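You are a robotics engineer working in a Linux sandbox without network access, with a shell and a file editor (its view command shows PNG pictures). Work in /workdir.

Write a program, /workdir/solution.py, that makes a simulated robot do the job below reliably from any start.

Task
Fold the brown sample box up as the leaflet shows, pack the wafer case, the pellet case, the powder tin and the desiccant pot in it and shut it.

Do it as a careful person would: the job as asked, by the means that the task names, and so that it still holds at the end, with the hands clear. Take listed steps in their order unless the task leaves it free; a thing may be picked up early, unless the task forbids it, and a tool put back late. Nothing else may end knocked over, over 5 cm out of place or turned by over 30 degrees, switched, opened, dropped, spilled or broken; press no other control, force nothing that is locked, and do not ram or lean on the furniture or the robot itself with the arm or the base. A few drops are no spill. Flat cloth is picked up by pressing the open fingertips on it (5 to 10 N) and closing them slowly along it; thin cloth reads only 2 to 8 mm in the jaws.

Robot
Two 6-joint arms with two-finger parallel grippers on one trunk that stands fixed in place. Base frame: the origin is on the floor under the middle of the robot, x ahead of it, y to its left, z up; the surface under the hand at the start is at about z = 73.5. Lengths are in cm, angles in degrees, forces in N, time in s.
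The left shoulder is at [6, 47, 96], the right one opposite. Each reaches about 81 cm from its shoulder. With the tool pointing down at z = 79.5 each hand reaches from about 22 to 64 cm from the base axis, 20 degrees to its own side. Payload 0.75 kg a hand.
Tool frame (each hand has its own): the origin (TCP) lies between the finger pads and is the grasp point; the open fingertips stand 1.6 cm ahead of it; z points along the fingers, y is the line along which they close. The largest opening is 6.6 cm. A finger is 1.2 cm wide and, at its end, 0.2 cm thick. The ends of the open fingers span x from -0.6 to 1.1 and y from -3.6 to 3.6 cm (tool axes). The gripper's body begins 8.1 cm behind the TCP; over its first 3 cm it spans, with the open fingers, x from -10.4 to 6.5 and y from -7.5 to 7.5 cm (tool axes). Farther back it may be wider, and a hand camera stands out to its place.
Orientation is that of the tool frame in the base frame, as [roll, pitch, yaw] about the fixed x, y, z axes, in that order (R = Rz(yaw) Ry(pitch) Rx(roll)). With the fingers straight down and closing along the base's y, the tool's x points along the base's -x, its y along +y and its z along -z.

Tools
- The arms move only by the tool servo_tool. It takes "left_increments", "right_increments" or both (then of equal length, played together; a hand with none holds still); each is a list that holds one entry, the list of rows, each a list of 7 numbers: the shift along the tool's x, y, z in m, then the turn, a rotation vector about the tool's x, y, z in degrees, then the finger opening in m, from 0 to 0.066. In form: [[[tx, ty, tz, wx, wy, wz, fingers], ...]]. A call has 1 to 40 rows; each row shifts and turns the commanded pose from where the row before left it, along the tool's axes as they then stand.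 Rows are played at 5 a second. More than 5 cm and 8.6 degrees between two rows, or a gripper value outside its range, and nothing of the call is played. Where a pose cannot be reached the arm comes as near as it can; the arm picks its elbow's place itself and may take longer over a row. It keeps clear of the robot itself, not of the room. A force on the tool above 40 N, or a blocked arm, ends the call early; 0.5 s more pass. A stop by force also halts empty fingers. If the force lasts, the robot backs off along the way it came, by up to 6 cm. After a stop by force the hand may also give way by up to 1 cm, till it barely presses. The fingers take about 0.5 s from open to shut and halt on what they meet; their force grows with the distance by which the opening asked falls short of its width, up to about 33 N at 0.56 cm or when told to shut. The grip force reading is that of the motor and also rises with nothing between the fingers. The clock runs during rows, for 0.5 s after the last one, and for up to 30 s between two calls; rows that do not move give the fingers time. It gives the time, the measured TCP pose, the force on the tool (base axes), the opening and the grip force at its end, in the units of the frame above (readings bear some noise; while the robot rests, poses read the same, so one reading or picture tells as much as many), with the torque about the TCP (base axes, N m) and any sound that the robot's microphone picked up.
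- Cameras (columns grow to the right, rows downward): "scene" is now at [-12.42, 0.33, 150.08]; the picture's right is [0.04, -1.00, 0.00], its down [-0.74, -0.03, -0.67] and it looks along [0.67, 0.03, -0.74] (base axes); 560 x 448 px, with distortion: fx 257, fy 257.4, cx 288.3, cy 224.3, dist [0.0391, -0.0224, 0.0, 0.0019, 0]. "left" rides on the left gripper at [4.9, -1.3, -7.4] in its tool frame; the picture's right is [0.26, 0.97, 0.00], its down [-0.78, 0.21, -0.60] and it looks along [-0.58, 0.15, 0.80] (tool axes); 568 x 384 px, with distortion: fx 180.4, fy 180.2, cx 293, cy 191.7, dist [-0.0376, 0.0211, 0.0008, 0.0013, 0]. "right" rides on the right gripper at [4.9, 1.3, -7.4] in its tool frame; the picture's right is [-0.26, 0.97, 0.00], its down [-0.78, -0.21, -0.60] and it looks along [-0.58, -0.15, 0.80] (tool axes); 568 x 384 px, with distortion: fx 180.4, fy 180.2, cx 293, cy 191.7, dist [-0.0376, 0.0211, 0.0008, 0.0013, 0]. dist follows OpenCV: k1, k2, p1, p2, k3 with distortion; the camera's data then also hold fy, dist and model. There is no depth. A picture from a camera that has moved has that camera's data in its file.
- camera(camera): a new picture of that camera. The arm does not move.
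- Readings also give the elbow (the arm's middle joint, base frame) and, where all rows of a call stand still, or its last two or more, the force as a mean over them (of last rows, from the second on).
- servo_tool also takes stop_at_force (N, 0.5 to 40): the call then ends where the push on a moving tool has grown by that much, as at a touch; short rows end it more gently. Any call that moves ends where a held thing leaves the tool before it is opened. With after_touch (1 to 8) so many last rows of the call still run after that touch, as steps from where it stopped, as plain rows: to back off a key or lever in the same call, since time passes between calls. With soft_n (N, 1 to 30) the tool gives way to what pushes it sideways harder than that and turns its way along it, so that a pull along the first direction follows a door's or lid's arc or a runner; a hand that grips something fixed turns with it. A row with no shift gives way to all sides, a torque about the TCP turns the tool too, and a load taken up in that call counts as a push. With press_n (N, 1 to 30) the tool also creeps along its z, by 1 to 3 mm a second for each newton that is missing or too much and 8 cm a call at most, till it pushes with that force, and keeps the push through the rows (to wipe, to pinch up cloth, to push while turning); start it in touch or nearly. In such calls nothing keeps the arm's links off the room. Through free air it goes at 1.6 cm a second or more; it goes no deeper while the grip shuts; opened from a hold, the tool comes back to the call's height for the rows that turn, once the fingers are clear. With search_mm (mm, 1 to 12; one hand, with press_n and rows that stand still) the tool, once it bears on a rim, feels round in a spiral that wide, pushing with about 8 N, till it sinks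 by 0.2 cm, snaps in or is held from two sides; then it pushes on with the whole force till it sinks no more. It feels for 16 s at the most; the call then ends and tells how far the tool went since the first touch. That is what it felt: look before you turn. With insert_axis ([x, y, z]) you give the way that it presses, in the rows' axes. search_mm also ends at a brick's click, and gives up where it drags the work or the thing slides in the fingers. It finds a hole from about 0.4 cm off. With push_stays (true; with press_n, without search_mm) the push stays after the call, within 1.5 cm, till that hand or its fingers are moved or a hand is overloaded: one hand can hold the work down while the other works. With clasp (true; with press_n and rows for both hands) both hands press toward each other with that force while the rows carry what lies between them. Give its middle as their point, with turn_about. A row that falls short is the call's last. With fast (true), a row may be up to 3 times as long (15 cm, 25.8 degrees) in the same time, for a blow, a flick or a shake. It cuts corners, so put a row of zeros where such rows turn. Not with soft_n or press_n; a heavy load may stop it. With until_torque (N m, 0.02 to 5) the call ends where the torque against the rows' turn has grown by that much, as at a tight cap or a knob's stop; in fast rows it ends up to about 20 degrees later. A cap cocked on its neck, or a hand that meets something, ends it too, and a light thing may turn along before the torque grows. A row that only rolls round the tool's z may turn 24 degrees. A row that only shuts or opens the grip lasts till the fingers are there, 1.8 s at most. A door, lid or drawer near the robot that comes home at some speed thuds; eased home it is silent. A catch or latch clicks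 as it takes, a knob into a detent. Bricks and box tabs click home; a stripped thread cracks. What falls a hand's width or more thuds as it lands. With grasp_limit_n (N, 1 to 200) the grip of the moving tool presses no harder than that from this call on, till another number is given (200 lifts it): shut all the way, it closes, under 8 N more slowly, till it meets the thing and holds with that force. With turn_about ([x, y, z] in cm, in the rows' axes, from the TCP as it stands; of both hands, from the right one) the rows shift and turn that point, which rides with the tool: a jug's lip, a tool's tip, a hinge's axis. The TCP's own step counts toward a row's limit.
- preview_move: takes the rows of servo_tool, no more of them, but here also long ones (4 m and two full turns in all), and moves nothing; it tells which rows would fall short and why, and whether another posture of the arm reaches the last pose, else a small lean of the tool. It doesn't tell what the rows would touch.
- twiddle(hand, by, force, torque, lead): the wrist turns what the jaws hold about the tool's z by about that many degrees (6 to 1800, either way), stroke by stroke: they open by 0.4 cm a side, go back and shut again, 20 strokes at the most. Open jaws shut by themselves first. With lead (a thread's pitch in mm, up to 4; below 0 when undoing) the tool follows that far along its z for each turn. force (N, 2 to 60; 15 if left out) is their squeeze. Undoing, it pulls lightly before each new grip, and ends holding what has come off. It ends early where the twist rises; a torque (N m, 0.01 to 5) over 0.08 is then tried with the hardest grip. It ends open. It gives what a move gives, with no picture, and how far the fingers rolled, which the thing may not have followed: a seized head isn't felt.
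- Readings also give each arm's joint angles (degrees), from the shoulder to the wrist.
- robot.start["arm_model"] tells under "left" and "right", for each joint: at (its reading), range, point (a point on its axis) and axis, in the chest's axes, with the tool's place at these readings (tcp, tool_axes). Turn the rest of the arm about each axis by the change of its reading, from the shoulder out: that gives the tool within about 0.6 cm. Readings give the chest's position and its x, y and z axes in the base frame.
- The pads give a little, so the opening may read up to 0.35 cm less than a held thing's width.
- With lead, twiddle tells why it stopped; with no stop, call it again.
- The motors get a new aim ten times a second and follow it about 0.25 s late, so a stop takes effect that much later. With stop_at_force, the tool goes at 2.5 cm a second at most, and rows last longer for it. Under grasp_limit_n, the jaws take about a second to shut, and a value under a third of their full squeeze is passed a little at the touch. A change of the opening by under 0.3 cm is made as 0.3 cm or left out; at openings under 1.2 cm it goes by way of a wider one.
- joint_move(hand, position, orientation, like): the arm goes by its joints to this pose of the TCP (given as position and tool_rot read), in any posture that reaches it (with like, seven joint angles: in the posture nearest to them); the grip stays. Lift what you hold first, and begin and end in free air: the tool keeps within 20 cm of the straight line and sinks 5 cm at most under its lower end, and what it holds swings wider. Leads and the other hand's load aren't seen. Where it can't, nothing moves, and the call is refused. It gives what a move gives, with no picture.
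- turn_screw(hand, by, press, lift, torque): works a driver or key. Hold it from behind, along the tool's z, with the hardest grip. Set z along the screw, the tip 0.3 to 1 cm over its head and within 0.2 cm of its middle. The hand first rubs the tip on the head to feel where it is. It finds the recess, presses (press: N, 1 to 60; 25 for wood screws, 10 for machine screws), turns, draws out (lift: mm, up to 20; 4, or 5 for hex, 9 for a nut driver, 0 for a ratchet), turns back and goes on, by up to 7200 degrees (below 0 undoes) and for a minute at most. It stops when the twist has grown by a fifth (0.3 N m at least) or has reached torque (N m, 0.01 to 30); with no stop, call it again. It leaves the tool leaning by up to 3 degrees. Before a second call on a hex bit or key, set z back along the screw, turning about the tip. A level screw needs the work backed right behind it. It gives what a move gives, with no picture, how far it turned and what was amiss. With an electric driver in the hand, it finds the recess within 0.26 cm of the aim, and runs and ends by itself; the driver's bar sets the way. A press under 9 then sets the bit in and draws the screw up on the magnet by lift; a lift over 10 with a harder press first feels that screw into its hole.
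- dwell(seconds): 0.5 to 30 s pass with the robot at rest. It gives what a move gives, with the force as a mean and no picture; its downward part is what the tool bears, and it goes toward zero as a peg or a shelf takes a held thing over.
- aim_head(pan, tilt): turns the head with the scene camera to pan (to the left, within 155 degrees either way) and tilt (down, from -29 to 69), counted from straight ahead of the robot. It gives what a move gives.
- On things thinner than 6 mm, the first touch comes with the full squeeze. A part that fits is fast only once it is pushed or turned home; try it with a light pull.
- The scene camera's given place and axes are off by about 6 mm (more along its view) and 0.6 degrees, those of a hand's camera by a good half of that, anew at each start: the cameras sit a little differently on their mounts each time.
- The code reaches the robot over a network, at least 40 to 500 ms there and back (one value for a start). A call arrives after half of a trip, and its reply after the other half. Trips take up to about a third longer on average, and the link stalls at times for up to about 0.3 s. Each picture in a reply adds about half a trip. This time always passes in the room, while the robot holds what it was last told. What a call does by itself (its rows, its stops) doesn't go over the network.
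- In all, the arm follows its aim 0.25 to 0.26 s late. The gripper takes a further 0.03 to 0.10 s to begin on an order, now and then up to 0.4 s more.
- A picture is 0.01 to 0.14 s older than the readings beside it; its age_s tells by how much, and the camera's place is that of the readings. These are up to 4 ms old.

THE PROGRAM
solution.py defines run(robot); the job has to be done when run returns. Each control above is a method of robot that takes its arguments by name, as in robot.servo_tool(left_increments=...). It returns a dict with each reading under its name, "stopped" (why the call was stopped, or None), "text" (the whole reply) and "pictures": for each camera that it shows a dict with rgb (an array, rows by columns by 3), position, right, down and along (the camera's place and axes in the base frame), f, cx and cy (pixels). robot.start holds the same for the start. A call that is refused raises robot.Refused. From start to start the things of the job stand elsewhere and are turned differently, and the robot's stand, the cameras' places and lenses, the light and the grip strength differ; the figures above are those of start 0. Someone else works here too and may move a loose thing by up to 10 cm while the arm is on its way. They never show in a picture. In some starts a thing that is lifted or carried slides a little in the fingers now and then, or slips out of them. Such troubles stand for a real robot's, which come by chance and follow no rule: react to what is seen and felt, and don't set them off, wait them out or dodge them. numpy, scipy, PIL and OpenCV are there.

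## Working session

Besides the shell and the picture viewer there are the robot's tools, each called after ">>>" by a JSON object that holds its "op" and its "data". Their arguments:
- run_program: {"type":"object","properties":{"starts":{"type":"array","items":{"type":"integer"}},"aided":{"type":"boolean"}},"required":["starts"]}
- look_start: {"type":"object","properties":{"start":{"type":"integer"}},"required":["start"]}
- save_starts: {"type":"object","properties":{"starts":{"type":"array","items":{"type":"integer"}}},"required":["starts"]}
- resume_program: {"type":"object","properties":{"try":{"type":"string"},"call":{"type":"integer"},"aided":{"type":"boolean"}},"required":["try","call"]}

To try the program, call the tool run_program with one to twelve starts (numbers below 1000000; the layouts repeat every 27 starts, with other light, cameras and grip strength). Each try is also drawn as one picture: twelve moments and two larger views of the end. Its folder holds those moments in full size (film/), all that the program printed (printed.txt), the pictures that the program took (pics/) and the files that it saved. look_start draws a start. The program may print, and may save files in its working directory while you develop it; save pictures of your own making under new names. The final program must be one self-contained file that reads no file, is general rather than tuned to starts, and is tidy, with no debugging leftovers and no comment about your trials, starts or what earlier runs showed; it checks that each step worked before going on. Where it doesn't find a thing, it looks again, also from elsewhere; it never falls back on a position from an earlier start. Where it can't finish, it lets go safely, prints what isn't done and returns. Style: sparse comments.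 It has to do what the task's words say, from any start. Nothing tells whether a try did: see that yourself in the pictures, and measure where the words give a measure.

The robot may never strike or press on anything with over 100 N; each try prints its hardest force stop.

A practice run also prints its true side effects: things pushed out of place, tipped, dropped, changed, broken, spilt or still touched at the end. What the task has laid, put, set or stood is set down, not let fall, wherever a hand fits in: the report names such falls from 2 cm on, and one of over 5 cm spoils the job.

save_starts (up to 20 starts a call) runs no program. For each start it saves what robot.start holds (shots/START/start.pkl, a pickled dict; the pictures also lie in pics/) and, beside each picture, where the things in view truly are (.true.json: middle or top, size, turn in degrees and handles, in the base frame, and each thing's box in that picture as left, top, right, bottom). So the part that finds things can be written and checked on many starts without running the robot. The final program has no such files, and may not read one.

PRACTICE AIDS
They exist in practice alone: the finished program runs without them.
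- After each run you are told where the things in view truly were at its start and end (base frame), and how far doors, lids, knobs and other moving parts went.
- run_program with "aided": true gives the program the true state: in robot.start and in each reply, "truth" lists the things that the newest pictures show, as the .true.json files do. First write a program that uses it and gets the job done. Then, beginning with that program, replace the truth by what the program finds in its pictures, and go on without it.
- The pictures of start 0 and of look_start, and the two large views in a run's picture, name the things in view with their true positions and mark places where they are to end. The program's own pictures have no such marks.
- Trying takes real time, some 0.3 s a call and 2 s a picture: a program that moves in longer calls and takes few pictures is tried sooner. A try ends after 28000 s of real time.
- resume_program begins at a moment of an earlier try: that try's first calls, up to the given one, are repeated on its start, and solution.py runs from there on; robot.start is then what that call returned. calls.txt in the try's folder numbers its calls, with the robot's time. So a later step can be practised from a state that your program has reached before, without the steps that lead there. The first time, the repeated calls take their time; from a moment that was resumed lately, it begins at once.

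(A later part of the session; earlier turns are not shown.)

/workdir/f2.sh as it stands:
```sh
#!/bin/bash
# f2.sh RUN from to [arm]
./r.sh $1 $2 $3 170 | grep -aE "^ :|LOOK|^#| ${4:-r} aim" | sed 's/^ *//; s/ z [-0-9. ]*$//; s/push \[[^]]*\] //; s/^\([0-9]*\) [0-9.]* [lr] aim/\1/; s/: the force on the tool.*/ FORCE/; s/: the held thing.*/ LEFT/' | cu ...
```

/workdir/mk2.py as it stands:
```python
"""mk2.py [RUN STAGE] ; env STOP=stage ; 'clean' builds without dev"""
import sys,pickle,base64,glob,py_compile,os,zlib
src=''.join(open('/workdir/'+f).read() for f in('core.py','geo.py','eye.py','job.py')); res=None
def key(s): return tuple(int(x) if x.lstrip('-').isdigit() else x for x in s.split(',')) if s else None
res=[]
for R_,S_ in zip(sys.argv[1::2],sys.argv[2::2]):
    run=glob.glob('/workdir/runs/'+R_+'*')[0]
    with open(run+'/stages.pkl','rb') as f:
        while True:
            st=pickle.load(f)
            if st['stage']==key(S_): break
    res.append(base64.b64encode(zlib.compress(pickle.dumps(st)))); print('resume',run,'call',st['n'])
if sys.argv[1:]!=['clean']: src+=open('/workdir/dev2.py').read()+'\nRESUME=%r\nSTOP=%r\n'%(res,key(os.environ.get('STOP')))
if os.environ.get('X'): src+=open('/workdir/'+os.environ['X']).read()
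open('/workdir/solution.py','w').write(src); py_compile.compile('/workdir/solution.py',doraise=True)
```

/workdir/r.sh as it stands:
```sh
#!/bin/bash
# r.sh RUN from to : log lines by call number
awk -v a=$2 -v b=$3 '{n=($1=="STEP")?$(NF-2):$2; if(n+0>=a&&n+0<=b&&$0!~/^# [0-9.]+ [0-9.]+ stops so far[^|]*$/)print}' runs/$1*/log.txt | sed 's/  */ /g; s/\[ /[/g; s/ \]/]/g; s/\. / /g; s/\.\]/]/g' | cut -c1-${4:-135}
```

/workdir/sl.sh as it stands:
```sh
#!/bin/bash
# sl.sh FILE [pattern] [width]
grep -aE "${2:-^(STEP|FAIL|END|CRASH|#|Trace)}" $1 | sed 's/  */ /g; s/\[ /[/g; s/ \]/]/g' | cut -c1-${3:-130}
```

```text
truly, at the end (base frame, cm): brown sample box middle [42.9, -5.8, 73.6], turned -1.0 degrees; brown sample box inside top [42.9, -5.7, 73.8], turned -1.0 degrees; column lid middle [56.1, 69.5, 74.5], turned 180.0 degrees; relief valve middle [63.0, 61.5, 75.5], turned 180.0 degrees; brown sample box wall top middle [42.8, -13.2, 78.4], turned to 94.4 degrees (shut 90.0, open 0.0); brown sample box front wall middle [42.8, -13.5, 76.1], turned to 89.4 degrees (shut 90.0, open 0.0); brown sample box inner wall middle [42.8, -12.8, 76.0], turned to 84.7 degrees (shut 90.0, open 0.0)
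truly, parts that move: brown sample box left front ear turns from 90 (shut) to 0 (open) degrees: -0 at the start, -31.1 to 155.4 on the way, 90 at the end; brown sample box left side turns from 90 (shut) to 0 (open) degrees: -0 at the start, -0 to 148.7 on the way, 89.8 at the end; brown sample box front wall turns from 90 (shut) to 0 (open) degrees: -0 at the start, -0.2 to 91.1 on the way, 89.4 at the end; brown sample box wall top turns from 90 (shut) to 0 (open) degrees: -0 at the start, -0 to 94.6 on the way, 94.4 at the end; brown sample box inner wall turns from 90 (shut) to 0 (open) degrees: 0 at the start, 0 to 107.7 on the way, 84.7 at the end; brown sample box left back ear turns from 90 (shut) to 0 (open) degrees: 0 at the start, -31.1 to 167.1 on the way, 89.4 at the end; brown sample box left lid wing turns from 90 (shut) to 0 (open) degrees: 0 at the start, 0 to 172 on the way, 89.6 at the end; brown sample box back wall turns from 90 (shut) to 0 (open) degrees: -0 at the start, -0.2 to 90.5 on the way, 87.5 at the end
The box is folded, packed and shut.

start 161: the program ran to its end; ended at 882 s after 388 calls; force stops 0; side effects: none; picture: runs/052_start161/film.png
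truly, at the start (base frame, cm): brown sample box middle [47.2, -0.5, 73.6], turned 11.0 degrees; wafer case middle [66.0, 34.3, 74.4], turned 124.0 degrees; brown sample box inside top [47.2, -0.4, 73.8], turned 11.0 degrees; pellet case middle [37.6, 40.9, 74.4], turned 99.0 degrees; powder tin middle [40.1, -37.8, 74.5], turned -67.0 degrees; desiccant pot middle [51.0, -30.0, 74.5], turned 116.0 degrees; brown sample box left front ear middle [38.8, -12.6, 73.6], turned to -0.0 degrees (shut 90.0, open 0.0); brown sample box left lid wing middle [34.1, 17.2, 73.6], turned to 0.0 degrees (shut 90.0, open 0.0); brown sample box left side middle [36.8, -2.5, 73.6], turned to -0.0 degrees (shut 90.0, open 0.0); brown sample box left back ear middle [34.9, 7.3, 73.6], turned to 0.0 degrees (shut 90.0, open 0.0); brown sample box front wall middle [49.1, -10.4, 73.6], turned to -0.0 degrees (shut 90.0, open 0.0); brown sample box wall top middle [49.6, -13.1, 73.6], turned to -0.0 degrees (shut 90.0, open 0.0); brown sample box lid middle [43.5, 18.7, 73.6], turned to 0.0 degrees (shut 90.0, open 0.0); brown sample box inner wall middle [50.1, -15.8, 73.6], turned to 0.0 degrees (shut 90.0, open 0.0); brown sample box lid flap middle [41.8, 27.7, 73.6], turned to 0.0 degrees (shut 90.0, open 0.0); brown sample box back wall middle [45.3, 9.4, 73.6], turned to -0.0 degrees (shut 90.0, open 0.0)
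truly, at the end (base frame, cm): brown sample box middle [42.8, -4.7, 73.6], turned 1.0 degrees; brown sample box inside top [42.8, -4.5, 73.8], turned 1.0 degrees; column lid middle [56.1, 59.5, 74.5], turned 180.0 degrees; relief valve middle [63.0, 51.5, 75.5], turned 180.0 degrees; brass nut middle [59.0, 67.0, 74.3], turned 180.0 degrees; column lid middle [64.3, 59.5, 74.5], turned 180.0 degrees; brown sample box wall top middle [42.9, -12.0, 78.5], turned to 89.3 degrees (shut 90.0, open 0.0); brown sample box front wall middle [42.9, -12.4, 76.1], turned to 89.4 degrees (shut 90.0, open 0.0); brown sample box inner wall middle [42.9, -11.7, 76.1], turned to 91.1 degrees (shut 90.0, open 0.0); brown sample box lid flap middle [42.9, -11.3, 76.4], turned to 85.4 degrees (shut 90.0, open 0.0); pressure gauge middle [71.0, 51.5, 75.3], turned 180.0 degrees
truly, parts that move: brown sample box left front ear turns from 90 (shut) to 0 (open) degrees: -0 at the start, -27.9 to 156 on the way, 90 at the end; brown sample box left lid wing turns from 90 (shut) to 0 (open) degrees: 0 at the start, 0 to 172 on the way, 91.1 at the end; brown sample box left side turns from 90 (shut) to 0 (open) degrees: -0 at the start, -0 to 147.6 on the way, 89.3 at the end; brown sample box left back ear turns from 90 (shut) to 0 (open) degrees: 0 at the start, -27.9 to 166.6 on the way, 89.4 at the end; brown sample box front wall turns from 90 (shut) to 0 (open) degrees: -0 at the start, -0.2 to 91 on the way, 89.4 at the end; brown sample box wall top turns from 90 (shut) to 0 (open) degrees: -0 at the start, -0 to 91 on the way, 89.3 at the end; brown sample box lid turns from 90 (shut) to 0 (open) degrees: 0 at the start, -0.2 to 93 on the way, 93 at the end; brown sample box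 inner wall turns from 90 (shut) to 0 (open) degrees: 0 at the start, 0 to 110.4 on the way, 91.1 at the end
The box is folded, packed and shut.

start 163: the program ran to its end; ended at 655 s after 339 calls; force stops 7, the hardest at 40 N; side effects: none; picture: runs/052_start163/film.png
truly, at the start (base frame, cm): brown sample box middle [46.7, 19.8, 73.6], turned -1.0 degrees; wafer case middle [31.0, 33.3, 74.4], turned -71.0 degrees; brown sample box inside top [46.7, 20.0, 73.8], turned -1.0 degrees; pellet case middle [34.4, 54.0, 74.4], turned 169.0 degrees; powder tin middle [48.7, -22.9, 74.5], turned -118.0 degrees; desiccant pot middle [34.0, 2.4, 74.5], turned 149.0 degrees; brown sample box lid middle [47.0, 39.4, 73.6], turned to 0.0 degrees (shut 90.0, open 0.0); brown sample box left lid wing middle [37.5, 39.8, 73.6], turned to 0.0 degrees (shut 90.0, open 0.0); brown sample box lid flap middle [47.1, 48.5, 73.6], turned to 0.0 degrees (shut 90.0, open 0.0); brown sample box back wall middle [46.9, 29.9, 73.6], turned to -0.0 degrees (shut 90.0, open 0.0); brown sample box left back ear middle [36.3, 29.9, 73.6], turned to 0.0 degrees (shut 90.0, open 0.0); brown sample box right lid wing middle [56.6, 39.6, 73.6], turned to 0.0 degrees (shut 90.0, open 0.0); brown sample box left front ear middle [36.1, 9.7, 73.6], turned to -0.0 degrees (shut 90.0, open 0.0); brown sample box right back ear middle [57.4, 29.7, 73.6], turned to 0.0 degrees (shut 90.0, open 0.0); brown sample box inner wall middle [46.5, 4.3, 73.6], turned to 0.0 degrees (shut 90.0, open 0.0); brown sample box wall top middle [46.6, 7.0, 73.6], turned to -0.0 degrees (shut 90.0, open 0.0)
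truly, at the end (base frame, cm): brown sample box middle [42.1, -3.6, 73.6], turned -23.0 degrees; wafer case middle [44.8, 57.8, 74.4], turned 14.0 degrees; brown sample box inside top [42.2, -3.4, 73.8], turned -23.0 degrees; pellet case middle [34.4, 54.0, 74.4], turned 169.0 degrees; powder tin middle [51.7, -30.4, 74.5], turned -128.0 degrees; desiccant pot middle [38.0, -34.9, 74.5], turned 109.0 degrees; brown sample box left lid wing middle [41.3, 18.5, 73.7], turned to 1.4 degrees (shut 90.0, open 0.0); brown sample box wall top middle [37.8, -13.5, 77.7], turned to 14.8 degrees (shut 90.0, open 0.0); brown sample box inner wall middle [38.5, -11.9, 79.5], turned to 76.4 degrees (shut 90.0, open 0.0); brown sample box lid flap middle [53.5, 22.7, 73.7], turned to 0.4 degrees (shut 90.0, open 0.0); brown sample box right front ear middle [44.5, -13.3, 76.7], turned to 78.2 degrees (shut 90.0, open 0.0); brown sample box front wall middle [38.5, -12.0, 75.5], turned to 51.0 degrees (shut 90.0, open 0.0); brown sample box left front ear middle [33.5, -8.4, 76.7], turned to 79.1 degrees (shut 90.0, open 0.0); brown sample box lid middle [49.9, 14.4, 73.6], turned to 0.0 degrees (shut 90.0, open 0.0)
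truly, parts that move: brown sample box lid turns from 90 (shut) to 0 (open) degrees: 0 at the start, -0.2 to 0.1 on the way, 0 at the end; brown sample box left lid wing turns from 90 (shut) to 0 (open) degrees: 0 at the start, 0 to 1.4 on the way, 1.4 at the end; brown sample box lid flap turns from 90 (shut) to 0 (open) degrees: 0 at the start, 0 to 0.5 on the way, 0.4 at the end; brown sample box back wall turns from 90 (shut) to 0 (open) degrees: -0 at the start, -0.1 to 3.3 on the way, -0 at the end; brown sample box left back ear turns from 90 (shut) to 0 (open) degrees: 0 at the start, -27.5 to 164.3 on the way, 82.4 at the end; brown sample box right lid wing turns from 90 (shut) to 0 (open) degrees: 0 at the start, 0 to 0.5 on the way, 0.4 at the end; brown sample box left front ear turns from 90 (shut) to 0 (open) degrees: -0 at the start, -27.6 to 156.3 on the way, 79.1 at the end; brown sample box right back ear turns from 90 (shut) to 0 (open) degrees: 0 at the start, -20.3 to 153.4 on the way, 76.9 at the end
Trying again: stopped in row 2 (right hand): the force on the tool passed its limit at 40 N (the readings are from after the stop); the commanded pose is now the measured one
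Trying again: stopped in row 2 (right hand): the force on the tool passed its limit at 40 N (the readings are from after the stop); the commanded pose is now the measured one
Trying again: stopped in row 3 (right hand): the force on the tool passed its limit at 40 N (the readings are from after the stop); the commanded pose is now the measured one
Trying again: stopped in row 3 (right hand): the force on the tool passed its limit at 40 N (the readings are from after the stop); the commanded pose is now the measured one
Trying again: stopped in row 3 (right hand): the force on the tool passed its limit at 40 N (the readings are from after the stop); the commanded pose is now the measured one
Trying again: stopped in row 2 (right hand): the force on the tool passed its limit at 40 N (the readings are from after the stop); the commanded pose is now the measured one
Trying again: stopped in row 2 (right hand): the force on the tool passed its limit at 40 N (the readings are from after the stop); the commanded pose is now the measured one
Not done: lock the front wall; fold the far wing up; fold the near wing up; fold the flap up; square the back ears; pack the wafer case; pack the pellet case; pack the powder tin; pack the desiccant pot; raise the back wall; shut the lid

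start 170: the program ran to its end; ended at 899 s after 424 calls; force stops 0; side effects: none; picture: runs/052_start170/film.png
truly, at the start (base frame, cm): brown sample box middle [47.3, -5.3, 73.6], turned 19.0 degrees; wafer case middle [41.0, 32.7, 74.4], turned -100.0 degrees; brown sample box inside top [47.2, -5.1, 73.8], turned 19.0 degrees; pellet case middle [60.1, 23.1, 74.4], turned -85.0 degrees; powder tin middle [66.5, -29.8, 74.5], turned -101.0 degrees; desiccant pot middle [57.3, -26.7, 74.5], turned 106.0 degrees; brown sample box lid flap middle [37.7, 21.8, 73.6], turned to 0.0 degrees (shut 90.0, open 0.0); brown sample box lid middle [40.7, 13.2, 73.6], turned to 0.0 degrees (shut 90.0, open 0.0); brown sample box left lid wing middle [31.6, 10.4, 73.6], turned to 0.0 degrees (shut 90.0, open 0.0); brown sample box right lid wing middle [49.6, 16.7, 73.6], turned to 0.0 degrees (shut 90.0, open 0.0); brown sample box back wall middle [43.9, 4.2, 73.6], turned to -0.0 degrees (shut 90.0, open 0.0); brown sample box left back ear middle [34.0, 0.7, 73.6], turned to 0.0 degrees (shut 90.0, open 0.0); brown sample box right back ear middle [53.9, 7.7, 73.6], turned to 0.0 degrees (shut 90.0, open 0.0); brown sample box left side middle [37.3, -8.8, 73.6], turned to -0.0 degrees (shut 90.0, open 0.0); brown sample box right side middle [57.2, -1.7, 73.6], turned to -0.0 degrees (shut 90.0, open 0.0); brown sample box front wall middle [50.6, -14.8, 73.6], turned to -0.0 degrees (shut 90.0, open 0.0)
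truly, at the end (base frame, cm): brown sample box middle [42.3, -5.6, 73.6], turned 0.0 degrees; brown sample box inside top [42.3, -5.4, 73.8], turned 0.0 degrees; column lid middle [56.1, 59.5, 74.5], turned 180.0 degrees; relief valve middle [63.0, 51.5, 75.5], turned 180.0 degrees; brown sample box wall top middle [42.3, -12.9, 78.4], turned to 92.6 degrees (shut 90.0, open 0.0); brass nut middle [59.0, 67.0, 74.3], turned 180.0 degrees; column lid middle [64.3, 59.5, 74.5], turned 180.0 degrees; brown sample box front wall middle [42.3, -13.2, 76.1], turned to 89.4 degrees (shut 90.0, open 0.0); brown sample box inner wall middle [42.3, -12.6, 76.1], turned to 87.6 degrees (shut 90.0, open 0.0)
truly, parts that move: brown sample box lid flap turns from 90 (shut) to 0 (open) degrees: 0 at the start, 0 to 115 on the way, 84.3 at the end; brown sample box lid turns from 90 (shut) to 0 (open) degrees: 0 at the start, -0.2 to 94.3 on the way, 94.2 at the end; brown sample box left lid wing turns from 90 (shut) to 0 (open) degrees: 0 at the start, 0 to 172 on the way, 90.7 at the end; brown sample box right lid wing turns from 90 (shut) to 0 (open) degrees: 0 at the start, 0 to 172 on the way, 90.7 at the end; brown sample box back wall turns from 90 (shut) to 0 (open) degrees: -0 at the start, -0.2 to 90.5 on the way, 87.5 at the end; brown sample box left back ear turns from 90 (shut) to 0 (open) degrees: 0 at the start, -30 to 169.4 on the way, 89.4 at the end; brown sample box right back ear turns from 90 (shut) to 0 (open) degrees: 0 at the start, -18.1 to 165.6 on the way, 89.4 at the end; brown sample box left side turns from 90 (shut) to 0 (open) degrees: -0 at the start, -0 to 148.4 on the way, 89.5 at the end
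The box is folded, packed and shut.

start 171: the program ran to its end; ended at 886 s after 404 calls; force stops 0; side effects: none; picture: runs/052_start171/film.png
truly, at the start (base frame, cm): brown sample box middle [44.6, 5.6, 73.6], turned 26.0 degrees; wafer case middle [53.9, 34.7, 74.4], turned 31.0 degrees; brown sample box inside top [44.6, 5.8, 73.8], turned 26.0 degrees; pellet case middle [52.8, 45.8, 74.4], turned 144.0 degrees; powder tin middle [36.1, -23.9, 74.5], turned 118.0 degrees; desiccant pot middle [33.2, -17.1, 74.5], turned 176.0 degrees; brown sample box left front ear middle [39.6, -8.2, 73.6], turned to -0.0 degrees (shut 90.0, open 0.0); brown sample box left side middle [35.1, 1.0, 73.6], turned to 0.0 degrees (shut 90.0, open 0.0); brown sample box front wall middle [49.0, -3.5, 73.6], turned to -0.0 degrees (shut 90.0, open 0.0); brown sample box wall top middle [50.2, -5.9, 73.6], turned to -0.0 degrees (shut 90.0, open 0.0); brown sample box inner wall middle [51.4, -8.3, 73.6], turned to 0.0 degrees (shut 90.0, open 0.0); brown sample box left back ear middle [30.8, 10.0, 73.6], turned to 0.0 degrees (shut 90.0, open 0.0); brown sample box back wall middle [40.2, 14.7, 73.6], turned to -0.0 degrees (shut 90.0, open 0.0); brown sample box left lid wing middle [27.3, 19.3, 73.6], turned to 0.0 degrees (shut 90.0, open 0.0); brown sample box right front ear middle [58.6, 1.0, 73.6], turned to -0.0 degrees (shut 90.0, open 0.0); brown sample box lid middle [36.0, 23.2, 73.6], turned to -0.0 degrees (shut 90.0, open 0.0)
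truly, at the end (base frame, cm): brown sample box middle [42.8, -4.8, 73.6], turned 1.0 degrees; brown sample box inside top [42.8, -4.7, 73.8], turned 1.0 degrees; brown sample box wall top middle [42.9, -12.2, 78.4], turned to 93.4 degrees (shut 90.0, open 0.0); brown sample box front wall middle [42.9, -12.5, 76.1], turned to 89.5 degrees (shut 90.0, open 0.0); relief valve middle [63.0, 66.5, 75.5], turned 180.0 degrees; brown sample box inner wall middle [42.9, -11.8, 76.0], turned to 87.1 degrees (shut 90.0, open 0.0); column lid middle [56.1, 74.5, 74.5], turned 180.0 degrees
truly, parts that move: brown sample box left front ear turns from 90 (shut) to 0 (open) degrees: -0 at the start, -28.5 to 155.3 on the way, 90 at the end; brown sample box left side turns from 90 (shut) to 0 (open) degrees: 0 at the start, 0 to 148 on the way, 89.5 at the end; brown sample box front wall turns from 90 (shut) to 0 (open) degrees: -0 at the start, -0.2 to 90.8 on the way, 89.5 at the end; brown sample box wall top turns from 90 (shut) to 0 (open) degrees: -0 at the start, -0 to 95.8 on the way, 93.4 at the end; brown sample box inner wall turns from 90 (shut) to 0 (open) degrees: 0 at the start, 0 to 109.8 on the way, 87.1 at the end; brown sample box left back ear turns from 90 (shut) to 0 (open) degrees: 0 at the start, -28.5 to 166.9 on the way, 89.4 at the end; brown sample box back wall turns from 90 (shut) to 0 (open) degrees: -0 at the start, -0.2 to 90.5 on the way, 87.5 at the end; brown sample box left lid wing turns from 90 (shut) to 0 (open) degrees: 0 at the start, 0 to 172 on the way, 90.7 at the end
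Trying again: the fingers missed the pellet case
The box is folded, packed and shut.

start 177: the program ran to its end; ended at 823 s after 387 calls; force stops 0; side effects: none; picture: runs/052_start177/film.png
truly, at the start (base frame, cm): brown sample box middle [40.6, 3.1, 73.6], turned 9.0 degrees; wafer case middle [54.0, 37.8, 74.4], turned 139.0 degrees; brown sample box inside top [40.5, 3.2, 73.8], turned 9.0 degrees; pellet case middle [41.7, 45.6, 74.4], turned 145.0 degrees; powder tin middle [70.8, -23.6, 74.5], turned 25.0 degrees; desiccant pot middle [34.7, -21.2, 74.5], turned -125.0 degrees; brown sample box left front ear middle [31.8, -8.7, 73.6], turned to -0.0 degrees (shut 90.0, open 0.0); brown sample box front wall middle [42.2, -6.9, 73.6], turned to -0.0 degrees (shut 90.0, open 0.0); brown sample box wall top middle [42.6, -9.6, 73.6], turned to -0.0 degrees (shut 90.0, open 0.0); brown sample box inner wall middle [43.1, -12.3, 73.6], turned to 0.0 degrees (shut 90.0, open 0.0); brown sample box left side middle [30.1, 1.4, 73.6], turned to 0.0 degrees (shut 90.0, open 0.0); brown sample box lid middle [37.4, 22.4, 73.6], turned to 0.0 degrees (shut 90.0, open 0.0); brown sample box back wall middle [38.9, 13.0, 73.6], turned to -0.0 degrees (shut 90.0, open 0.0); brown sample box left lid wing middle [28.0, 21.2, 73.6], turned to 0.0 degrees (shut 90.0, open 0.0); brown sample box left back ear middle [28.5, 11.3, 73.6], turned to 0.0 degrees (shut 90.0, open 0.0); brown sample box right lid wing middle [46.8, 24.3, 73.6], turned to 0.0 degrees (shut 90.0, open 0.0)
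truly, at the end (base frame, cm): brown sample box middle [42.2, -5.1, 73.6], turned -1.0 degrees; brown sample box inside top [42.2, -4.9, 73.8], turned -1.0 degrees; column lid middle [56.1, 69.5, 74.5], turned 180.0 degrees; brown sample box wall top middle [42.0, -12.5, 78.4], turned to 90.7 degrees (shut 90.0, open 0.0); relief valve middle [63.0, 61.5, 75.5], turned 180.0 degrees; brown sample box front wall middle [42.0, -12.8, 76.1], turned to 89.4 degrees (shut 90.0, open 0.0); brown sample box inner wall middle [42.0, -12.1, 76.1], turned to 89.8 degrees (shut 90.0, open 0.0); brown sample box lid flap middle [42.1, -11.7, 76.1], turned to 84.3 degrees (shut 90.0, open 0.0)
truly, parts that move: brown sample box left front ear turns from 90 (shut) to 0 (open) degrees: -0 at the start, -28 to 156.1 on the way, 90 at the end; brown sample box front wall turns from 90 (shut) to 0 (open) degrees: -0 at the start, -0.2 to 91.1 on the way, 89.4 at the end; brown sample box wall top turns from 90 (shut) to 0 (open) degrees: -0 at the start, -0 to 90.7 on the way, 90.7 at the end; brown sample box inner wall turns from 90 (shut) to 0 (open) degrees: 0 at the start, 0 to 109.9 on the way, 89.8 at the end; brown sample box left side turns from 90 (shut) to 0 (open) degrees: 0 at the start, 0 to 147.7 on the way, 89.5 at the end; brown sample box lid turns from 90 (shut) to 0 (open) degrees: 0 at the start, -0.2 to 93.9 on the way, 93.9 at the end; brown sample box back wall turns from 90 (shut) to 0 (open) degrees: -0 at the start, -0.1 to 90.5 on the way, 87.4 at the end; brown sample box left lid wing turns from 90 (shut) to 0 (open) degrees: 0 at the start, 0 to 172 on the way, 90.1 at the end
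The box is folded, packed and shut.

start 186: the program ran to its end; ended at 983 s after 445 calls; force stops 0; side effects: none; picture: runs/052_start186/film.png
truly, at the start (base frame, cm): brown sample box middle [49.4, -2.1, 73.6], turned 1.0 degrees; wafer case middle [40.9, 34.7, 74.4], turned -146.0 degrees; brown sample box inside top [49.4, -1.9, 73.8], turned 1.0 degrees; pellet case middle [59.7, 34.7, 74.4], turned -59.0 degrees; powder tin middle [53.8, -30.9, 74.5], turned 36.0 degrees; desiccant pot middle [62.6, -22.6, 74.5], turned 117.0 degrees; brown sample box left front ear middle [39.0, -12.5, 73.6], turned to -0.0 degrees (shut 90.0, open 0.0); brown sample box left lid wing middle [39.5, 17.7, 73.6], turned to 0.0 degrees (shut 90.0, open 0.0); brown sample box left side middle [38.8, -2.2, 73.6], turned to -0.0 degrees (shut 90.0, open 0.0); brown sample box lid flap middle [48.9, 26.7, 73.6], turned to 0.0 degrees (shut 90.0, open 0.0); brown sample box lid middle [49.0, 17.6, 73.6], turned to 0.0 degrees (shut 90.0, open 0.0); brown sample box front wall middle [49.5, -12.1, 73.6], turned to -0.0 degrees (shut 90.0, open 0.0); brown sample box wall top middle [49.6, -14.9, 73.6], turned to -0.0 degrees (shut 90.0, open 0.0); brown sample box inner wall middle [49.6, -17.6, 73.6], turned to 0.0 degrees (shut 90.0, open 0.0); brown sample box left back ear middle [38.6, 7.8, 73.6], turned to 0.0 degrees (shut 90.0, open 0.0); brown sample box back wall middle [49.2, 8.0, 73.6], turned to -0.0 degrees (shut 90.0, open 0.0)
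truly, at the end (base frame, cm): brown sample box middle [42.6, -4.9, 73.6], turned -1.0 degrees; brown sample box inside top [42.6, -4.8, 73.8], turned -1.0 degrees; column lid middle [56.1, 69.5, 74.5], turned 180.0 degrees; relief valve middle [63.0, 61.5, 75.5], turned 180.0 degrees; brown sample box wall top middle [42.5, -12.3, 78.4], turned to 91.6 degrees (shut 90.0, open 0.0); brown sample box front wall middle [42.5, -12.6, 76.1], turned to 89.5 degrees (shut 90.0, open 0.0); brown sample box inner wall middle [42.5, -11.9, 76.1], turned to 88.9 degrees (shut 90.0, open 0.0)
truly, parts that move: brown sample box left front ear turns from 90 (shut) to 0 (open) degrees: -0 at the start, -31 to 157.8 on the way, 90 at the end; brown sample box left lid wing turns from 90 (shut) to 0 (open) degrees: 0 at the start, 0 to 172 on the way, 90.6 at the end; brown sample box left side turns from 90 (shut) to 0 (open) degrees: -0 at the start, -0 to 148.7 on the way, 89.5 at the end; brown sample box lid flap turns from 90 (shut) to 0 (open) degrees: 0 at the start, 0 to 108.8 on the way, 84.1 at the end; brown sample box lid turns from 90 (shut) to 0 (open) degrees: 0 at the start, -0.2 to 94.2 on the way, 94.1 at the end; brown sample box front wall turns from 90 (shut) to 0 (open) degrees: -0 at the start, -0.2 to 90.7 on the way, 89.5 at the end; brown sample box wall top turns from 90 (shut) to 0 (open) degrees: -0 at the start, -0 to 95.5 on the way, 91.6 at the end; brown sample box inner wall turns from 90 (shut) to 0 (open) degrees: 0 at the start, 0 to 110.8 on the way, 88.9 at the end
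The box is folded, packed and shut.

start 162: the program ran to its end; ended at 764 s after 408 calls; force stops 0; side effects: none; picture: runs/052_start162/film.png
truly, at the start (base frame, cm): brown sample box middle [45.7, 13.5, 73.6], turned -169.0 degrees; wafer case middle [57.3, 34.9, 74.4], turned 119.0 degrees; brown sample box inside top [45.8, 13.4, 73.8], turned -169.0 degrees; pellet case middle [50.2, 45.4, 74.4], turned 161.0 degrees; powder tin middle [55.1, -35.4, 74.5], turned -173.0 degrees; desiccant pot middle [42.0, -20.1, 74.5], turned 95.0 degrees; brown sample box right lid wing middle [40.2, -7.9, 73.6], turned to 0.0 degrees (shut 90.0, open 0.0); brown sample box right back ear middle [37.3, 1.7, 73.6], turned to 0.0 degrees (shut 90.0, open 0.0); brown sample box right front ear middle [33.4, 21.6, 73.6], turned to -0.0 degrees (shut 90.0, open 0.0); brown sample box lid middle [49.5, -5.7, 73.6], turned to 0.0 degrees (shut 90.0, open 0.0); brown sample box wall top middle [43.3, 26.1, 73.6], turned to -0.0 degrees (shut 90.0, open 0.0); brown sample box front wall middle [43.8, 23.4, 73.6], turned to -0.0 degrees (shut 90.0, open 0.0); brown sample box inner wall middle [42.8, 28.8, 73.6], turned to 0.0 degrees (shut 90.0, open 0.0); brown sample box lid flap middle [51.2, -14.7, 73.6], turned to 0.0 degrees (shut 90.0, open 0.0); brown sample box back wall middle [47.7, 3.6, 73.6], turned to -0.0 degrees (shut 90.0, open 0.0); brown sample box right side middle [35.4, 11.5, 73.6], turned to -0.0 degrees (shut 90.0, open 0.0)
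truly, at the end (base frame, cm): brown sample box inside top [42.7, 4.6, 73.8], turned -179.0 degrees; column lid middle [56.1, 69.5, 74.5], turned 180.0 degrees; relief valve middle [63.0, 61.5, 75.5], turned 180.0 degrees; brown sample box wall top middle [42.5, 12.1, 78.4], turned to 91.7 degrees (shut 90.0, open 0.0); brown sample box front wall middle [42.5, 12.4, 76.1], turned to 89.4 degrees (shut 90.0, open 0.0); brown sample box inner wall middle [42.5, 11.7, 76.1], turned to 87.9 degrees (shut 90.0, open 0.0); brown sample box lid flap middle [42.6, 11.3, 75.8], turned to 84.0 degrees (shut 90.0, open 0.0)
truly, parts that move: brown sample box right lid wing turns from 90 (shut) to 0 (open) degrees: 0 at the start, 0 to 172 on the way, 89.6 at the end; brown sample box right back ear turns from 90 (shut) to 0 (open) degrees: 0 at the start, -31.2 to 166.9 on the way, 89.4 at the end; brown sample box right front ear turns from 90 (shut) to 0 (open) degrees: -0 at the start, -31.3 to 153.4 on the way, 90 at the end; brown sample box lid turns from 90 (shut) to 0 (open) degrees: 0 at the start, -0.2 to 95.2 on the way, 95.1 at the end; brown sample box wall top turns from 90 (shut) to 0 (open) degrees: -0 at the start, -0 to 91.8 on the way, 91.7 at the end; brown sample box front wall turns from 90 (shut) to 0 (open) degrees: -0 at the start, -0.2 to 90.9 on the way, 89.4 at the end; brown sample box inner wall turns from 90 (shut) to 0 (open) degrees: 0 at the start, 0 to 108.3 on the way, 87.9 at the end; brown sample box lid flap turns from 90 (shut) to 0 (open) degrees: 0 at the start, 0 to 104.7 on the way, 84 at the end
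The box is folded, packed and shut.

start 174: the program ran to its end; ended at 928 s after 452 calls; force stops 0; side effects: none; picture: runs/052_start174/film.png
truly, at the start (base frame, cm): brown sample box middle [51.0, 2.3, 73.6], turned -7.0 degrees; wafer case middle [39.4, 34.0, 74.4], turned -35.0 degrees; brown sample box inside top [51.0, 2.5, 73.8], turned -7.0 degrees; pellet case middle [47.2, 39.7, 74.4], turned 147.0 degrees; powder tin middle [46.0, -33.7, 74.5], turned 106.0 degrees; desiccant pot middle [59.3, -25.0, 74.5], turned 70.0 degrees; brown sample box left front ear middle [39.3, -6.5, 73.6], turned to -0.0 degrees (shut 90.0, open 0.0); brown sample box left back ear middle [41.8, 13.6, 73.6], turned to 0.0 degrees (shut 90.0, open 0.0); brown sample box left side middle [40.5, 3.6, 73.6], turned to -0.0 degrees (shut 90.0, open 0.0); brown sample box inner wall middle [49.1, -13.1, 73.6], turned to 0.0 degrees (shut 90.0, open 0.0); brown sample box wall top middle [49.4, -10.4, 73.6], turned to -0.0 degrees (shut 90.0, open 0.0); brown sample box front wall middle [49.8, -7.7, 73.6], turned to -0.0 degrees (shut 90.0, open 0.0); brown sample box left lid wing middle [44.0, 23.3, 73.6], turned to 0.0 degrees (shut 90.0, open 0.0); brown sample box back wall middle [52.3, 12.3, 73.6], turned to -0.0 degrees (shut 90.0, open 0.0); brown sample box lid middle [53.4, 21.8, 73.6], turned to 0.0 degrees (shut 90.0, open 0.0); brown sample box right front ear middle [60.2, -9.1, 73.6], turned to -0.0 degrees (shut 90.0, open 0.0)
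truly, at the end (base frame, cm): brown sample box middle [42.6, -4.7, 73.6], turned 0.0 degrees; brown sample box inside top [42.6, -4.6, 73.8], turned 0.0 degrees; brown sample box wall top middle [42.7, -12.1, 78.4], turned to 92.2 degrees (shut 90.0, open 0.0); brown sample box front wall middle [42.7, -12.4, 76.1], turned to 89.4 degrees (shut 90.0, open 0.0); brown sample box inner wall middle [42.7, -11.7, 76.1], turned to 87.2 degrees (shut 90.0, open 0.0); brown sample box lid flap middle [42.7, -11.3, 76.4], turned to 86.3 degrees (shut 90.0, open 0.0); column lid middle [61.1, 69.5, 74.5], turned 180.0 degrees; relief valve middle [68.0, 61.5, 75.5], turned 180.0 degrees
truly, parts that move: brown sample box left front ear turns from 90 (shut) to 0 (open) degrees: -0 at the start, -29.3 to 156 on the way, 90 at the end; brown sample box left back ear turns from 90 (shut) to 0 (open) degrees: 0 at the start, -29.3 to 167.6 on the way, 89.4 at the end; brown sample box left side turns from 90 (shut) to 0 (open) degrees: -0 at the start, -0 to 148.3 on the way, 89.6 at the end; brown sample box inner wall turns from 90 (shut) to 0 (open) degrees: 0 at the start, -1.3 to 109.3 on the way, 87.2 at the end; brown sample box wall top turns from 90 (shut) to 0 (open) degrees: -0 at the start, -0 to 92.2 on the way, 92.2 at the end; brown sample box front wall turns from 90 (shut) to 0 (open) degrees: -0 at the start, -0.2 to 91.3 on the way, 89.4 at the end; brown sample box left lid wing turns from 90 (shut) to 0 (open) degrees: 0 at the start, 0 to 172 on the way, 90.3 at the end; brown sample box back wall turns from 90 (shut) to 0 (open) degrees: -0 at the start, -0.2 to 90.5 on the way, 87.4 at the end
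The box is folded, packed and shut.
```

View /workdir/runs/052_start163/film.png

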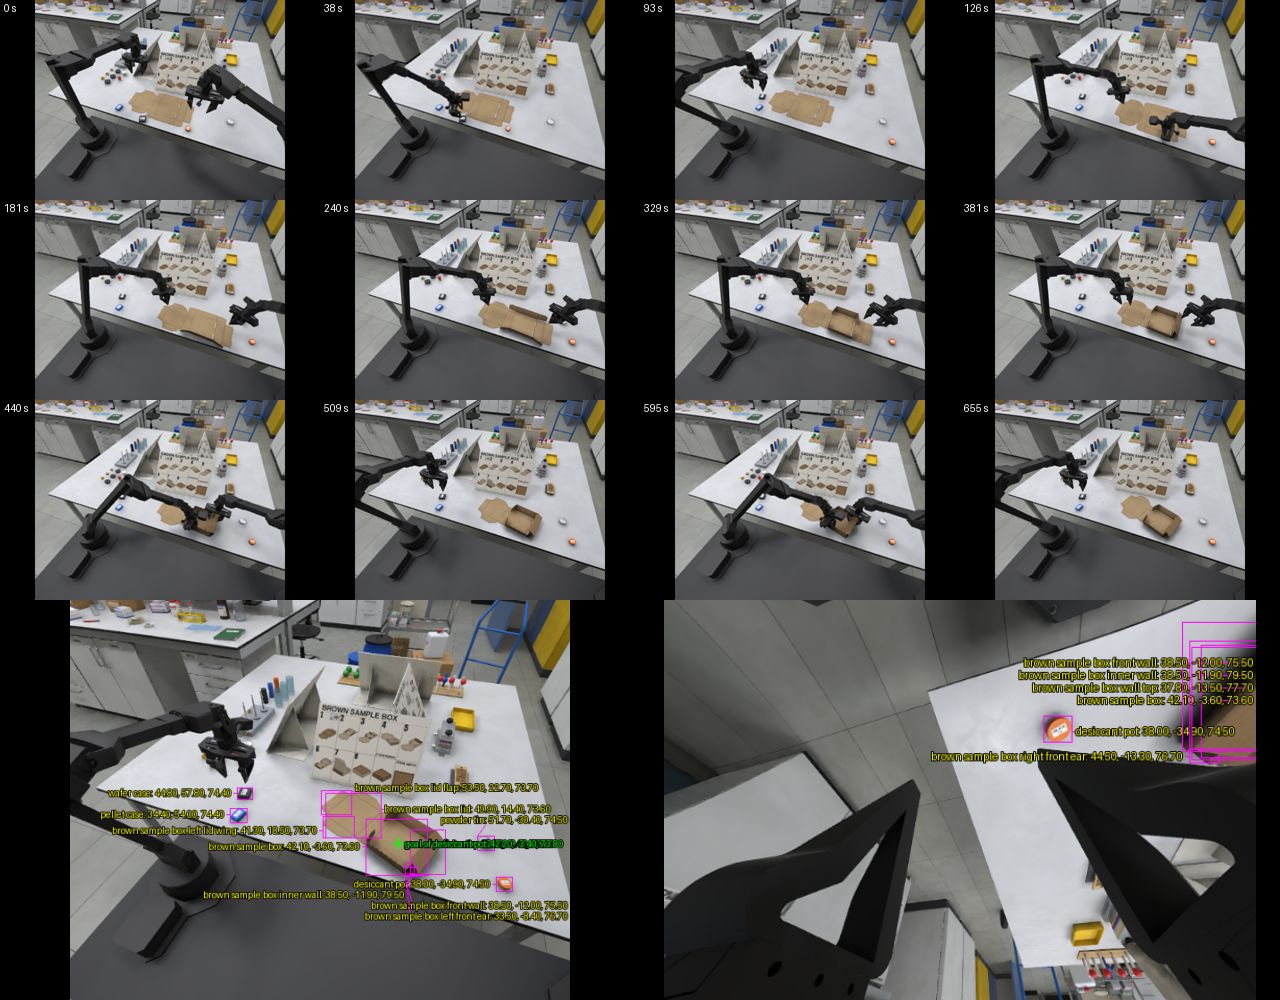

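```bash
cd /workdir; ls runs/052_start163; sed -n 1,3p runs/052_start163/calls.txt | cut -c1-200; grep -n -i "stop" runs/052_start163/calls.txt | cut -c1-140 | head -12; awk 'NR>=165 && NR<=215' runs/052_start163/calls.txt | cut -c1-70 | tr '\n' ';'; ls runs/052_start163/pics | grep png | tr '\n' ' ' | cut -c900-2200
```

```text
calls.txt
film
film.png
pics
printed.txt
solution.py
1 3.0 s servo_tool
2 3.8 s joint_move
3 4.5 s joint_move
165 317.2 s servo_tool;166 318.9 s servo_tool;167 320.0 s servo_tool;168 321.7 s servo_tool;169 322.9 s servo_tool;170 324.6 s servo_tool;171 326.4 s servo_tool;172 328.9 s servo_tool;173 329.0 s camera;174 329.1 s camera;175 329.3 s camera;176 330.9 s servo_tool;177 339.1 s servo_tool;178 340.6 s servo_tool;179 346.9 s servo_tool;180 348.7 s servo_tool;181 351.3 s servo_tool;182 353.4 s servo_tool;183 356.9 s servo_tool;184 357.0 s camera;185 357.1 s camera;186 357.3 s camera;187 358.7 s servo_tool;188 362.4 s servo_tool;189 363.6 s servo_tool;190 364.6 s servo_tool;191 365.6 s servo_tool;192 366.9 s servo_tool;193 369.6 s servo_tool;194 373.6 s servo_tool;195 374.3 s joint_move;196 375.1 s joint_move;197 375.2 s camera;198 380.9 s servo_tool;199 381.0 s camera;200 381.1 s camera;201 381.3 s camera;202 382.9 s servo_tool;203 391.5 s servo_tool;204 393.2 s servo_tool;205 394.2 s servo_tool;206 398.0 s servo_tool;207 399.2 s servo_tool;208 400.2 s servo_tool;209 401.1 s servo_tool;210 402.4 s servo_tool;211 404.6 s servo_tool;212 408.6 s servo_tool;213 409.4 s joint_move;214 410.1 s joint_move;215 410.4 s camera;g 219_scene.png 230_scene.png 232_left.png 233_right.png 234_scene.png 249_scene.png 251_left.png 252_right.png 253_scene.png 275_scene.png 277_left.png 278_right.png 279_scene.png 301_scene.png 303_left.png 304_right.png 305_scene.png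 327_scene.png 329_left.png 330_right.png 331_scene.png 353_scene.png 355_left.png 356_right.png 357_scene.png 
```

```bash
cd /workdir && STOP=fold_wing,1 python3 mk2.py
```

```text
(no output)
```

>>> {"op": "run_program", "data": {"starts": [163], "aided": true}}

```text
start 163: the program ran to its end; ended at 482 s after 258 calls; force stops 0; side effects: none; picture: runs/053_start163/film.png
truly, at the start (base frame, cm): brown sample box middle [46.7, 19.8, 73.6], turned -1.0 degrees; wafer case middle [31.0, 33.3, 74.4], turned -71.0 degrees; brown sample box inside top [46.7, 20.0, 73.8], turned -1.0 degrees; pellet case middle [34.4, 54.0, 74.4], turned 169.0 degrees; powder tin middle [48.7, -22.9, 74.5], turned -118.0 degrees; desiccant pot middle [34.0, 2.4, 74.5], turned 149.0 degrees; brown sample box lid middle [47.0, 39.4, 73.6], turned to 0.0 degrees (shut 90.0, open 0.0); brown sample box left lid wing middle [37.5, 39.8, 73.6], turned to 0.0 degrees (shut 90.0, open 0.0); brown sample box lid flap middle [47.1, 48.5, 73.6], turned to 0.0 degrees (shut 90.0, open 0.0); brown sample box back wall middle [46.9, 29.9, 73.6], turned to -0.0 degrees (shut 90.0, open 0.0); brown sample box left back ear middle [36.3, 29.9, 73.6], turned to 0.0 degrees (shut 90.0, open 0.0); brown sample box right lid wing middle [56.6, 39.6, 73.6], turned to 0.0 degrees (shut 90.0, open 0.0); brown sample box left front ear middle [36.1, 9.7, 73.6], turned to -0.0 degrees (shut 90.0, open 0.0); brown sample box right back ear middle [57.4, 29.7, 73.6], turned to 0.0 degrees (shut 90.0, open 0.0); brown sample box inner wall middle [46.5, 4.3, 73.6], turned to 0.0 degrees (shut 90.0, open 0.0); brown sample box wall top middle [46.6, 7.0, 73.6], turned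 to -0.0 degrees (shut 90.0, open 0.0)
truly, at the end (base frame, cm): brown sample box middle [41.3, -6.3, 73.6], turned -4.0 degrees; wafer case middle [44.7, 57.8, 74.4], turned -75.0 degrees; brown sample box inside top [41.3, -6.1, 73.8], turned -4.0 degrees; pellet case middle [34.4, 54.0, 74.4], turned 169.0 degrees; powder tin middle [51.5, -30.3, 74.5], turned -127.0 degrees; desiccant pot middle [37.9, -34.8, 74.5], turned 110.0 degrees; brown sample box wall top middle [40.8, -13.6, 78.5], turned to 86.6 degrees (shut 90.0, open 0.0); brown sample box front wall middle [40.8, -13.9, 76.1], turned to 89.4 degrees (shut 90.0, open 0.0); brown sample box inner wall middle [40.8, -13.2, 76.1], turned to 92.6 degrees (shut 90.0, open 0.0); brown sample box left front ear middle [35.7, -13.2, 76.0], turned to 89.6 degrees (shut 90.0, open 0.0); brown sample box right front ear middle [46.1, -14.0, 76.1], turned to 89.6 degrees (shut 90.0, open 0.0); brown sample box lid flap middle [43.3, 22.4, 73.7], turned to 0.5 degrees (shut 90.0, open 0.0); brown sample box lid middle [42.7, 13.3, 73.7], turned to -0.1 degrees (shut 90.0, open 0.0); brown sample box left lid wing middle [33.2, 14.3, 73.7], turned to 0.6 degrees (shut 90.0, open 0.0); brown sample box left side middle [33.3, -5.7, 76.1], turned to 91.5 degrees (shut 90.0, open 0.0); brown sample box right side middle [49.5, -6.8, 76.1], turned to 89.1 degrees (shut 90.0, open 0.0)
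truly, parts that move: brown sample box lid turns from 90 (shut) to 0 (open) degrees: 0 at the start, -0.1 to 0.1 on the way, -0.1 at the end; brown sample box left lid wing turns from 90 (shut) to 0 (open) degrees: 0 at the start, 0 to 0.8 on the way, 0.6 at the end; brown sample box lid flap turns from 90 (shut) to 0 (open) degrees: 0 at the start, 0 to 0.6 on the way, 0.5 at the end; brown sample box back wall turns from 90 (shut) to 0 (open) degrees: -0 at the start, -0.1 to 0.5 on the way, 0.1 at the end; brown sample box left back ear turns from 90 (shut) to 0 (open) degrees: 0 at the start, -31 to 163.5 on the way, 82.8 at the end; brown sample box right lid wing turns from 90 (shut) to 0 (open) degrees: 0 at the start, 0 to 0.7 on the way, 0.5 at the end; brown sample box left front ear turns from 90 (shut) to 0 (open) degrees: -0 at the start, -31.1 to 156.6 on the way, 89.6 at the end; brown sample box right back ear turns from 90 (shut) to 0 (open) degrees: 0 at the start, -20.9 to 155.4 on the way, 78.6 at the end
Trying again: the fingers missed the wafer case
Trying again: the box is not where it was
```

```bash
cd /workdir && ./sl.sh runs/053_start163/log.txt "^(STEP lock|FAIL|END|STEP regroup)"; n=$(grep -a "STEP lock_front" runs/053_start163/log.txt | head -1 | awk '{print $4}'); ./f2.sh 053_start163 $n $((n+60)) r | cut -c1-115 | head -60; ls runs/052_start163/pics | grep png | tr '\n' ' ' | cut -c600-920
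```

```text
FAIL park the fingers missed the wafer case
FAIL make_room the fingers missed the wafer case
STEP regroup call 35 t 46.8
FAIL fold_side the box is not where it was
STEP regroup call 74 t 127.0
FAIL pinch_up check
FAIL pinch_up check
STEP lock_front call 211 t 395.6
END 481.3 front=89 top=87 inner=93 back=0 lid=-0 flap=0 nS=92 nFE=90 nBE=83 nW=1 fS=89 fFE=90 fBE=79 fW=0 pel[-11.3 59.3 0.9] des[
LOOK 211 3 0.95 [41.6 -6 -5.2] d [0.5 0.3 0.8] nS=75/77 nFE=89/79 fS=76/75 fFE=82/79
212 [0 -14.97 1.12] err [0.03 -0.21 -0.4] F [2 1 2] gap 6.57 0.1
213 [0 -14.97 0.32] err [-0.11 0.03 0.03] F [2 0 28] gap 6.55 0.1
214 [-0.11 -14.92 0.31] err [-0.01 -0.03 0.02] F [-4 -4 22] gap 6.55 0.1
215 [-0.12 -14.95 0.2] err [0 0.03 0.04] F [5 3 15] gap 6.55 0.1
216 [-0.13 -14.92 0.2] err [-0.03 -0.01 -0.02] F [6 4 12] gap 6.58 0.2
217 [-0.13 -14.92 0.2] err [-0.02 0.05 0.03] F [4 2 14] gap 6.06 5.7
218 [-0.16 -14.86 0.54] err [0.04 0.02 -0.02] F [-5 -7 21] gap 6.01 8.1 => top=4 inner=4
219 [-0.16 -14.83 0.84] err [-0.02 0.01 -0.03] F [-5 -8 21] gap 5.98 6.4 => top=8 inner=7
220 [-0.16 -14.77 1.14] err [-0.01 -0 -0.05] F [-6 -8 21] gap 5.92 5.1 => top=12 inner=11
221 [-0.16 -14.67 1.43] err [-0 0.02 -0.04] F [-4 -7 22] gap 5.87 6.5 => top=15 inner=14
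222 [-0.16 -14.55 1.7] err [-0.05 0.03 -0.08] F [-5 -8 21] gap 5.8 5.5 => top=21
223 [-0.16 -14.4 1.97] err [-0.04 0.05 -0.05] F [-4 -8 20] gap 5.71 5.5 => top=26 inner=17
224 [-0.19 -15.85 4.92] err [-0.23 0.05 -0.28] F [6 8 -5] gap 6.18 0.1 => top=6 inner=2
225 [-0.51 -12 12] err [-0.25 0.11 -0.12] F [6 4 -2] gap 6.18 0.0
LOOK 228 3 0.95 [41.6 -5.8 -4.9] d [0.5 0.4 0.1] front=1/-0 top=1/6 inner=5/2 nS=74/76 nFE=89/79 fS=76/75
229 [3.5 -19 10] err [-0.1 -0.1 -0.31] F [2 0 2] gap 6.18 0.1
231 [3.5 -17.27 2] err [-0.16 -0.24 -0.52] F [-4 -2 3] gap 3.98 0.1
232 [3.5 -6.07 8.9] err [-0 -0.23 0] F [-7 -6 1] gap 6.6 0.6 => front=75 top=14 inner=7 nFE=85 fFE=84 => nS=92 nFE=
234 [3.5 -3.02 8.07] err [-0.38 -0.04 -0.22] F [-9 -9 8] gap 6.6 0.2 => front=91 top=52 inner=13 nFE=105 fFE=108
235 [3.5 -2.65 6.59] err [-0.17 0.03 0.11] F [-2 -2 16] gap 6.53 0.0 => top=86 nFE=108 fS=92 fFE=113
236 [3.5 -18 10] err [0.04 0.15 0.04] F [7 2 -3] gap 6.58 0.0 => front=49 top=43 inner=4 nFE=88 fS=75 fFE=79
LOOK 239 3 0.88 [41.8 -5.7 -4.4] d [0.6 0.6 0.6] front=46/49 top=41/43 inner=23/4 nS=73/92 fS=76/75
240 [3.5 -19 7] err [0.08 0.08 0.24] F [2 0 2] gap 6.58 0.0
241 [3.5 -6.77 5.28] err [-0.01 -0.11 -0.19] F [-5 -4 4] gap 5.98 0.3 => front=90 top=60 inner=7 fFE=109
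242 [3.5 -6.58 3.84] err [-0.03 -0.21 -0.24] F [-6 -4 6] gap 6.01 0.5 => top=86 inner=12 fS=91
243 [3.5 -6.8 3.07] err [0.04 0.18 0.9] F [-11 -8 19] gap 4.96 0.0 => inner=16
244 [3.5 -6.68 2.25] err [0.07 0.24 1.28] F [-14 -7 22] gap 3.42 5.7 => top=58 inner=64 nFE=100 fFE=105
# 245 455.6 stopped in row 2 (right hand) LEFT
# 245 forces [array([-4., 6., 24]), array([-14., -7., 22])] -> [array([0., -0., 2]), array([-2., -2., 1])]
245 [3.5 -6.8 0.9] err [0.04 -0.04 0.18] F [-2 -2 1] gap 2.62 0.8 => top=91 inner=67 nFE=90 fFE=90
# 246 forces [array([0., -0., 2]), array([-2., -2., 1])] -> [array([-0., -0., 19]), array([-6., -5., 1])]
246 [3.5 -6.8 0.9] err [0.04 -0.04 0.18] F [-6 -5 1] gap 2.75 2.3
247 [3.5 -7.33 1.7] err [0.11 -0.25 -0.2] F [8 3 -9] gap 0.82 29.5 => top=73 inner=108 fS=88
# 248 462.2 heard: click, click
248 [3.5 -7.33 0.8] err [0 -0.25 -0.11] F [2 -2 16] gap 0.87 14.2 => top=80 inner=100
249 [3.5 -7.33 8] err [-0.16 -0.12 -0.02] F [0 -0 -4] gap 2.95 0.1
250 [1.5 -7.15 5] err [-0.07 0.24 0.18] F [-2 -1 22] gap 4.95 0.1 => top=86 inner=93
251 [-0.86 -12 12] err [-0.12 0.17 0.4] F [6 4 -2] gap 4.95 0.1
253 [-0.86 -12 12] err [-0.21 0.12 0.49] F [6 4 -2] gap 4.95 0.1
LOOK 258 3 0.96 [41.8 -5.9 -3.7] d [0.5 0.4 0.3] front=89/89 top=88/87 inner=92/93 nS=92/92 fS=89/89 fFE=82/90
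 127_right.png 128_scene.png 143_left.png 144_right.png 145_scene.png 156_left.png 157_right.png 158_scene.png 162_left.png 163_right.png 164_scene.png 174_left.png 175_right.png 176_scene.png 188_left.png 189_right.png 190_scene.png 205_left.png 206_right.png 207_scene.png 217_left.png 218_right.png 219_scene.png 230_s
```

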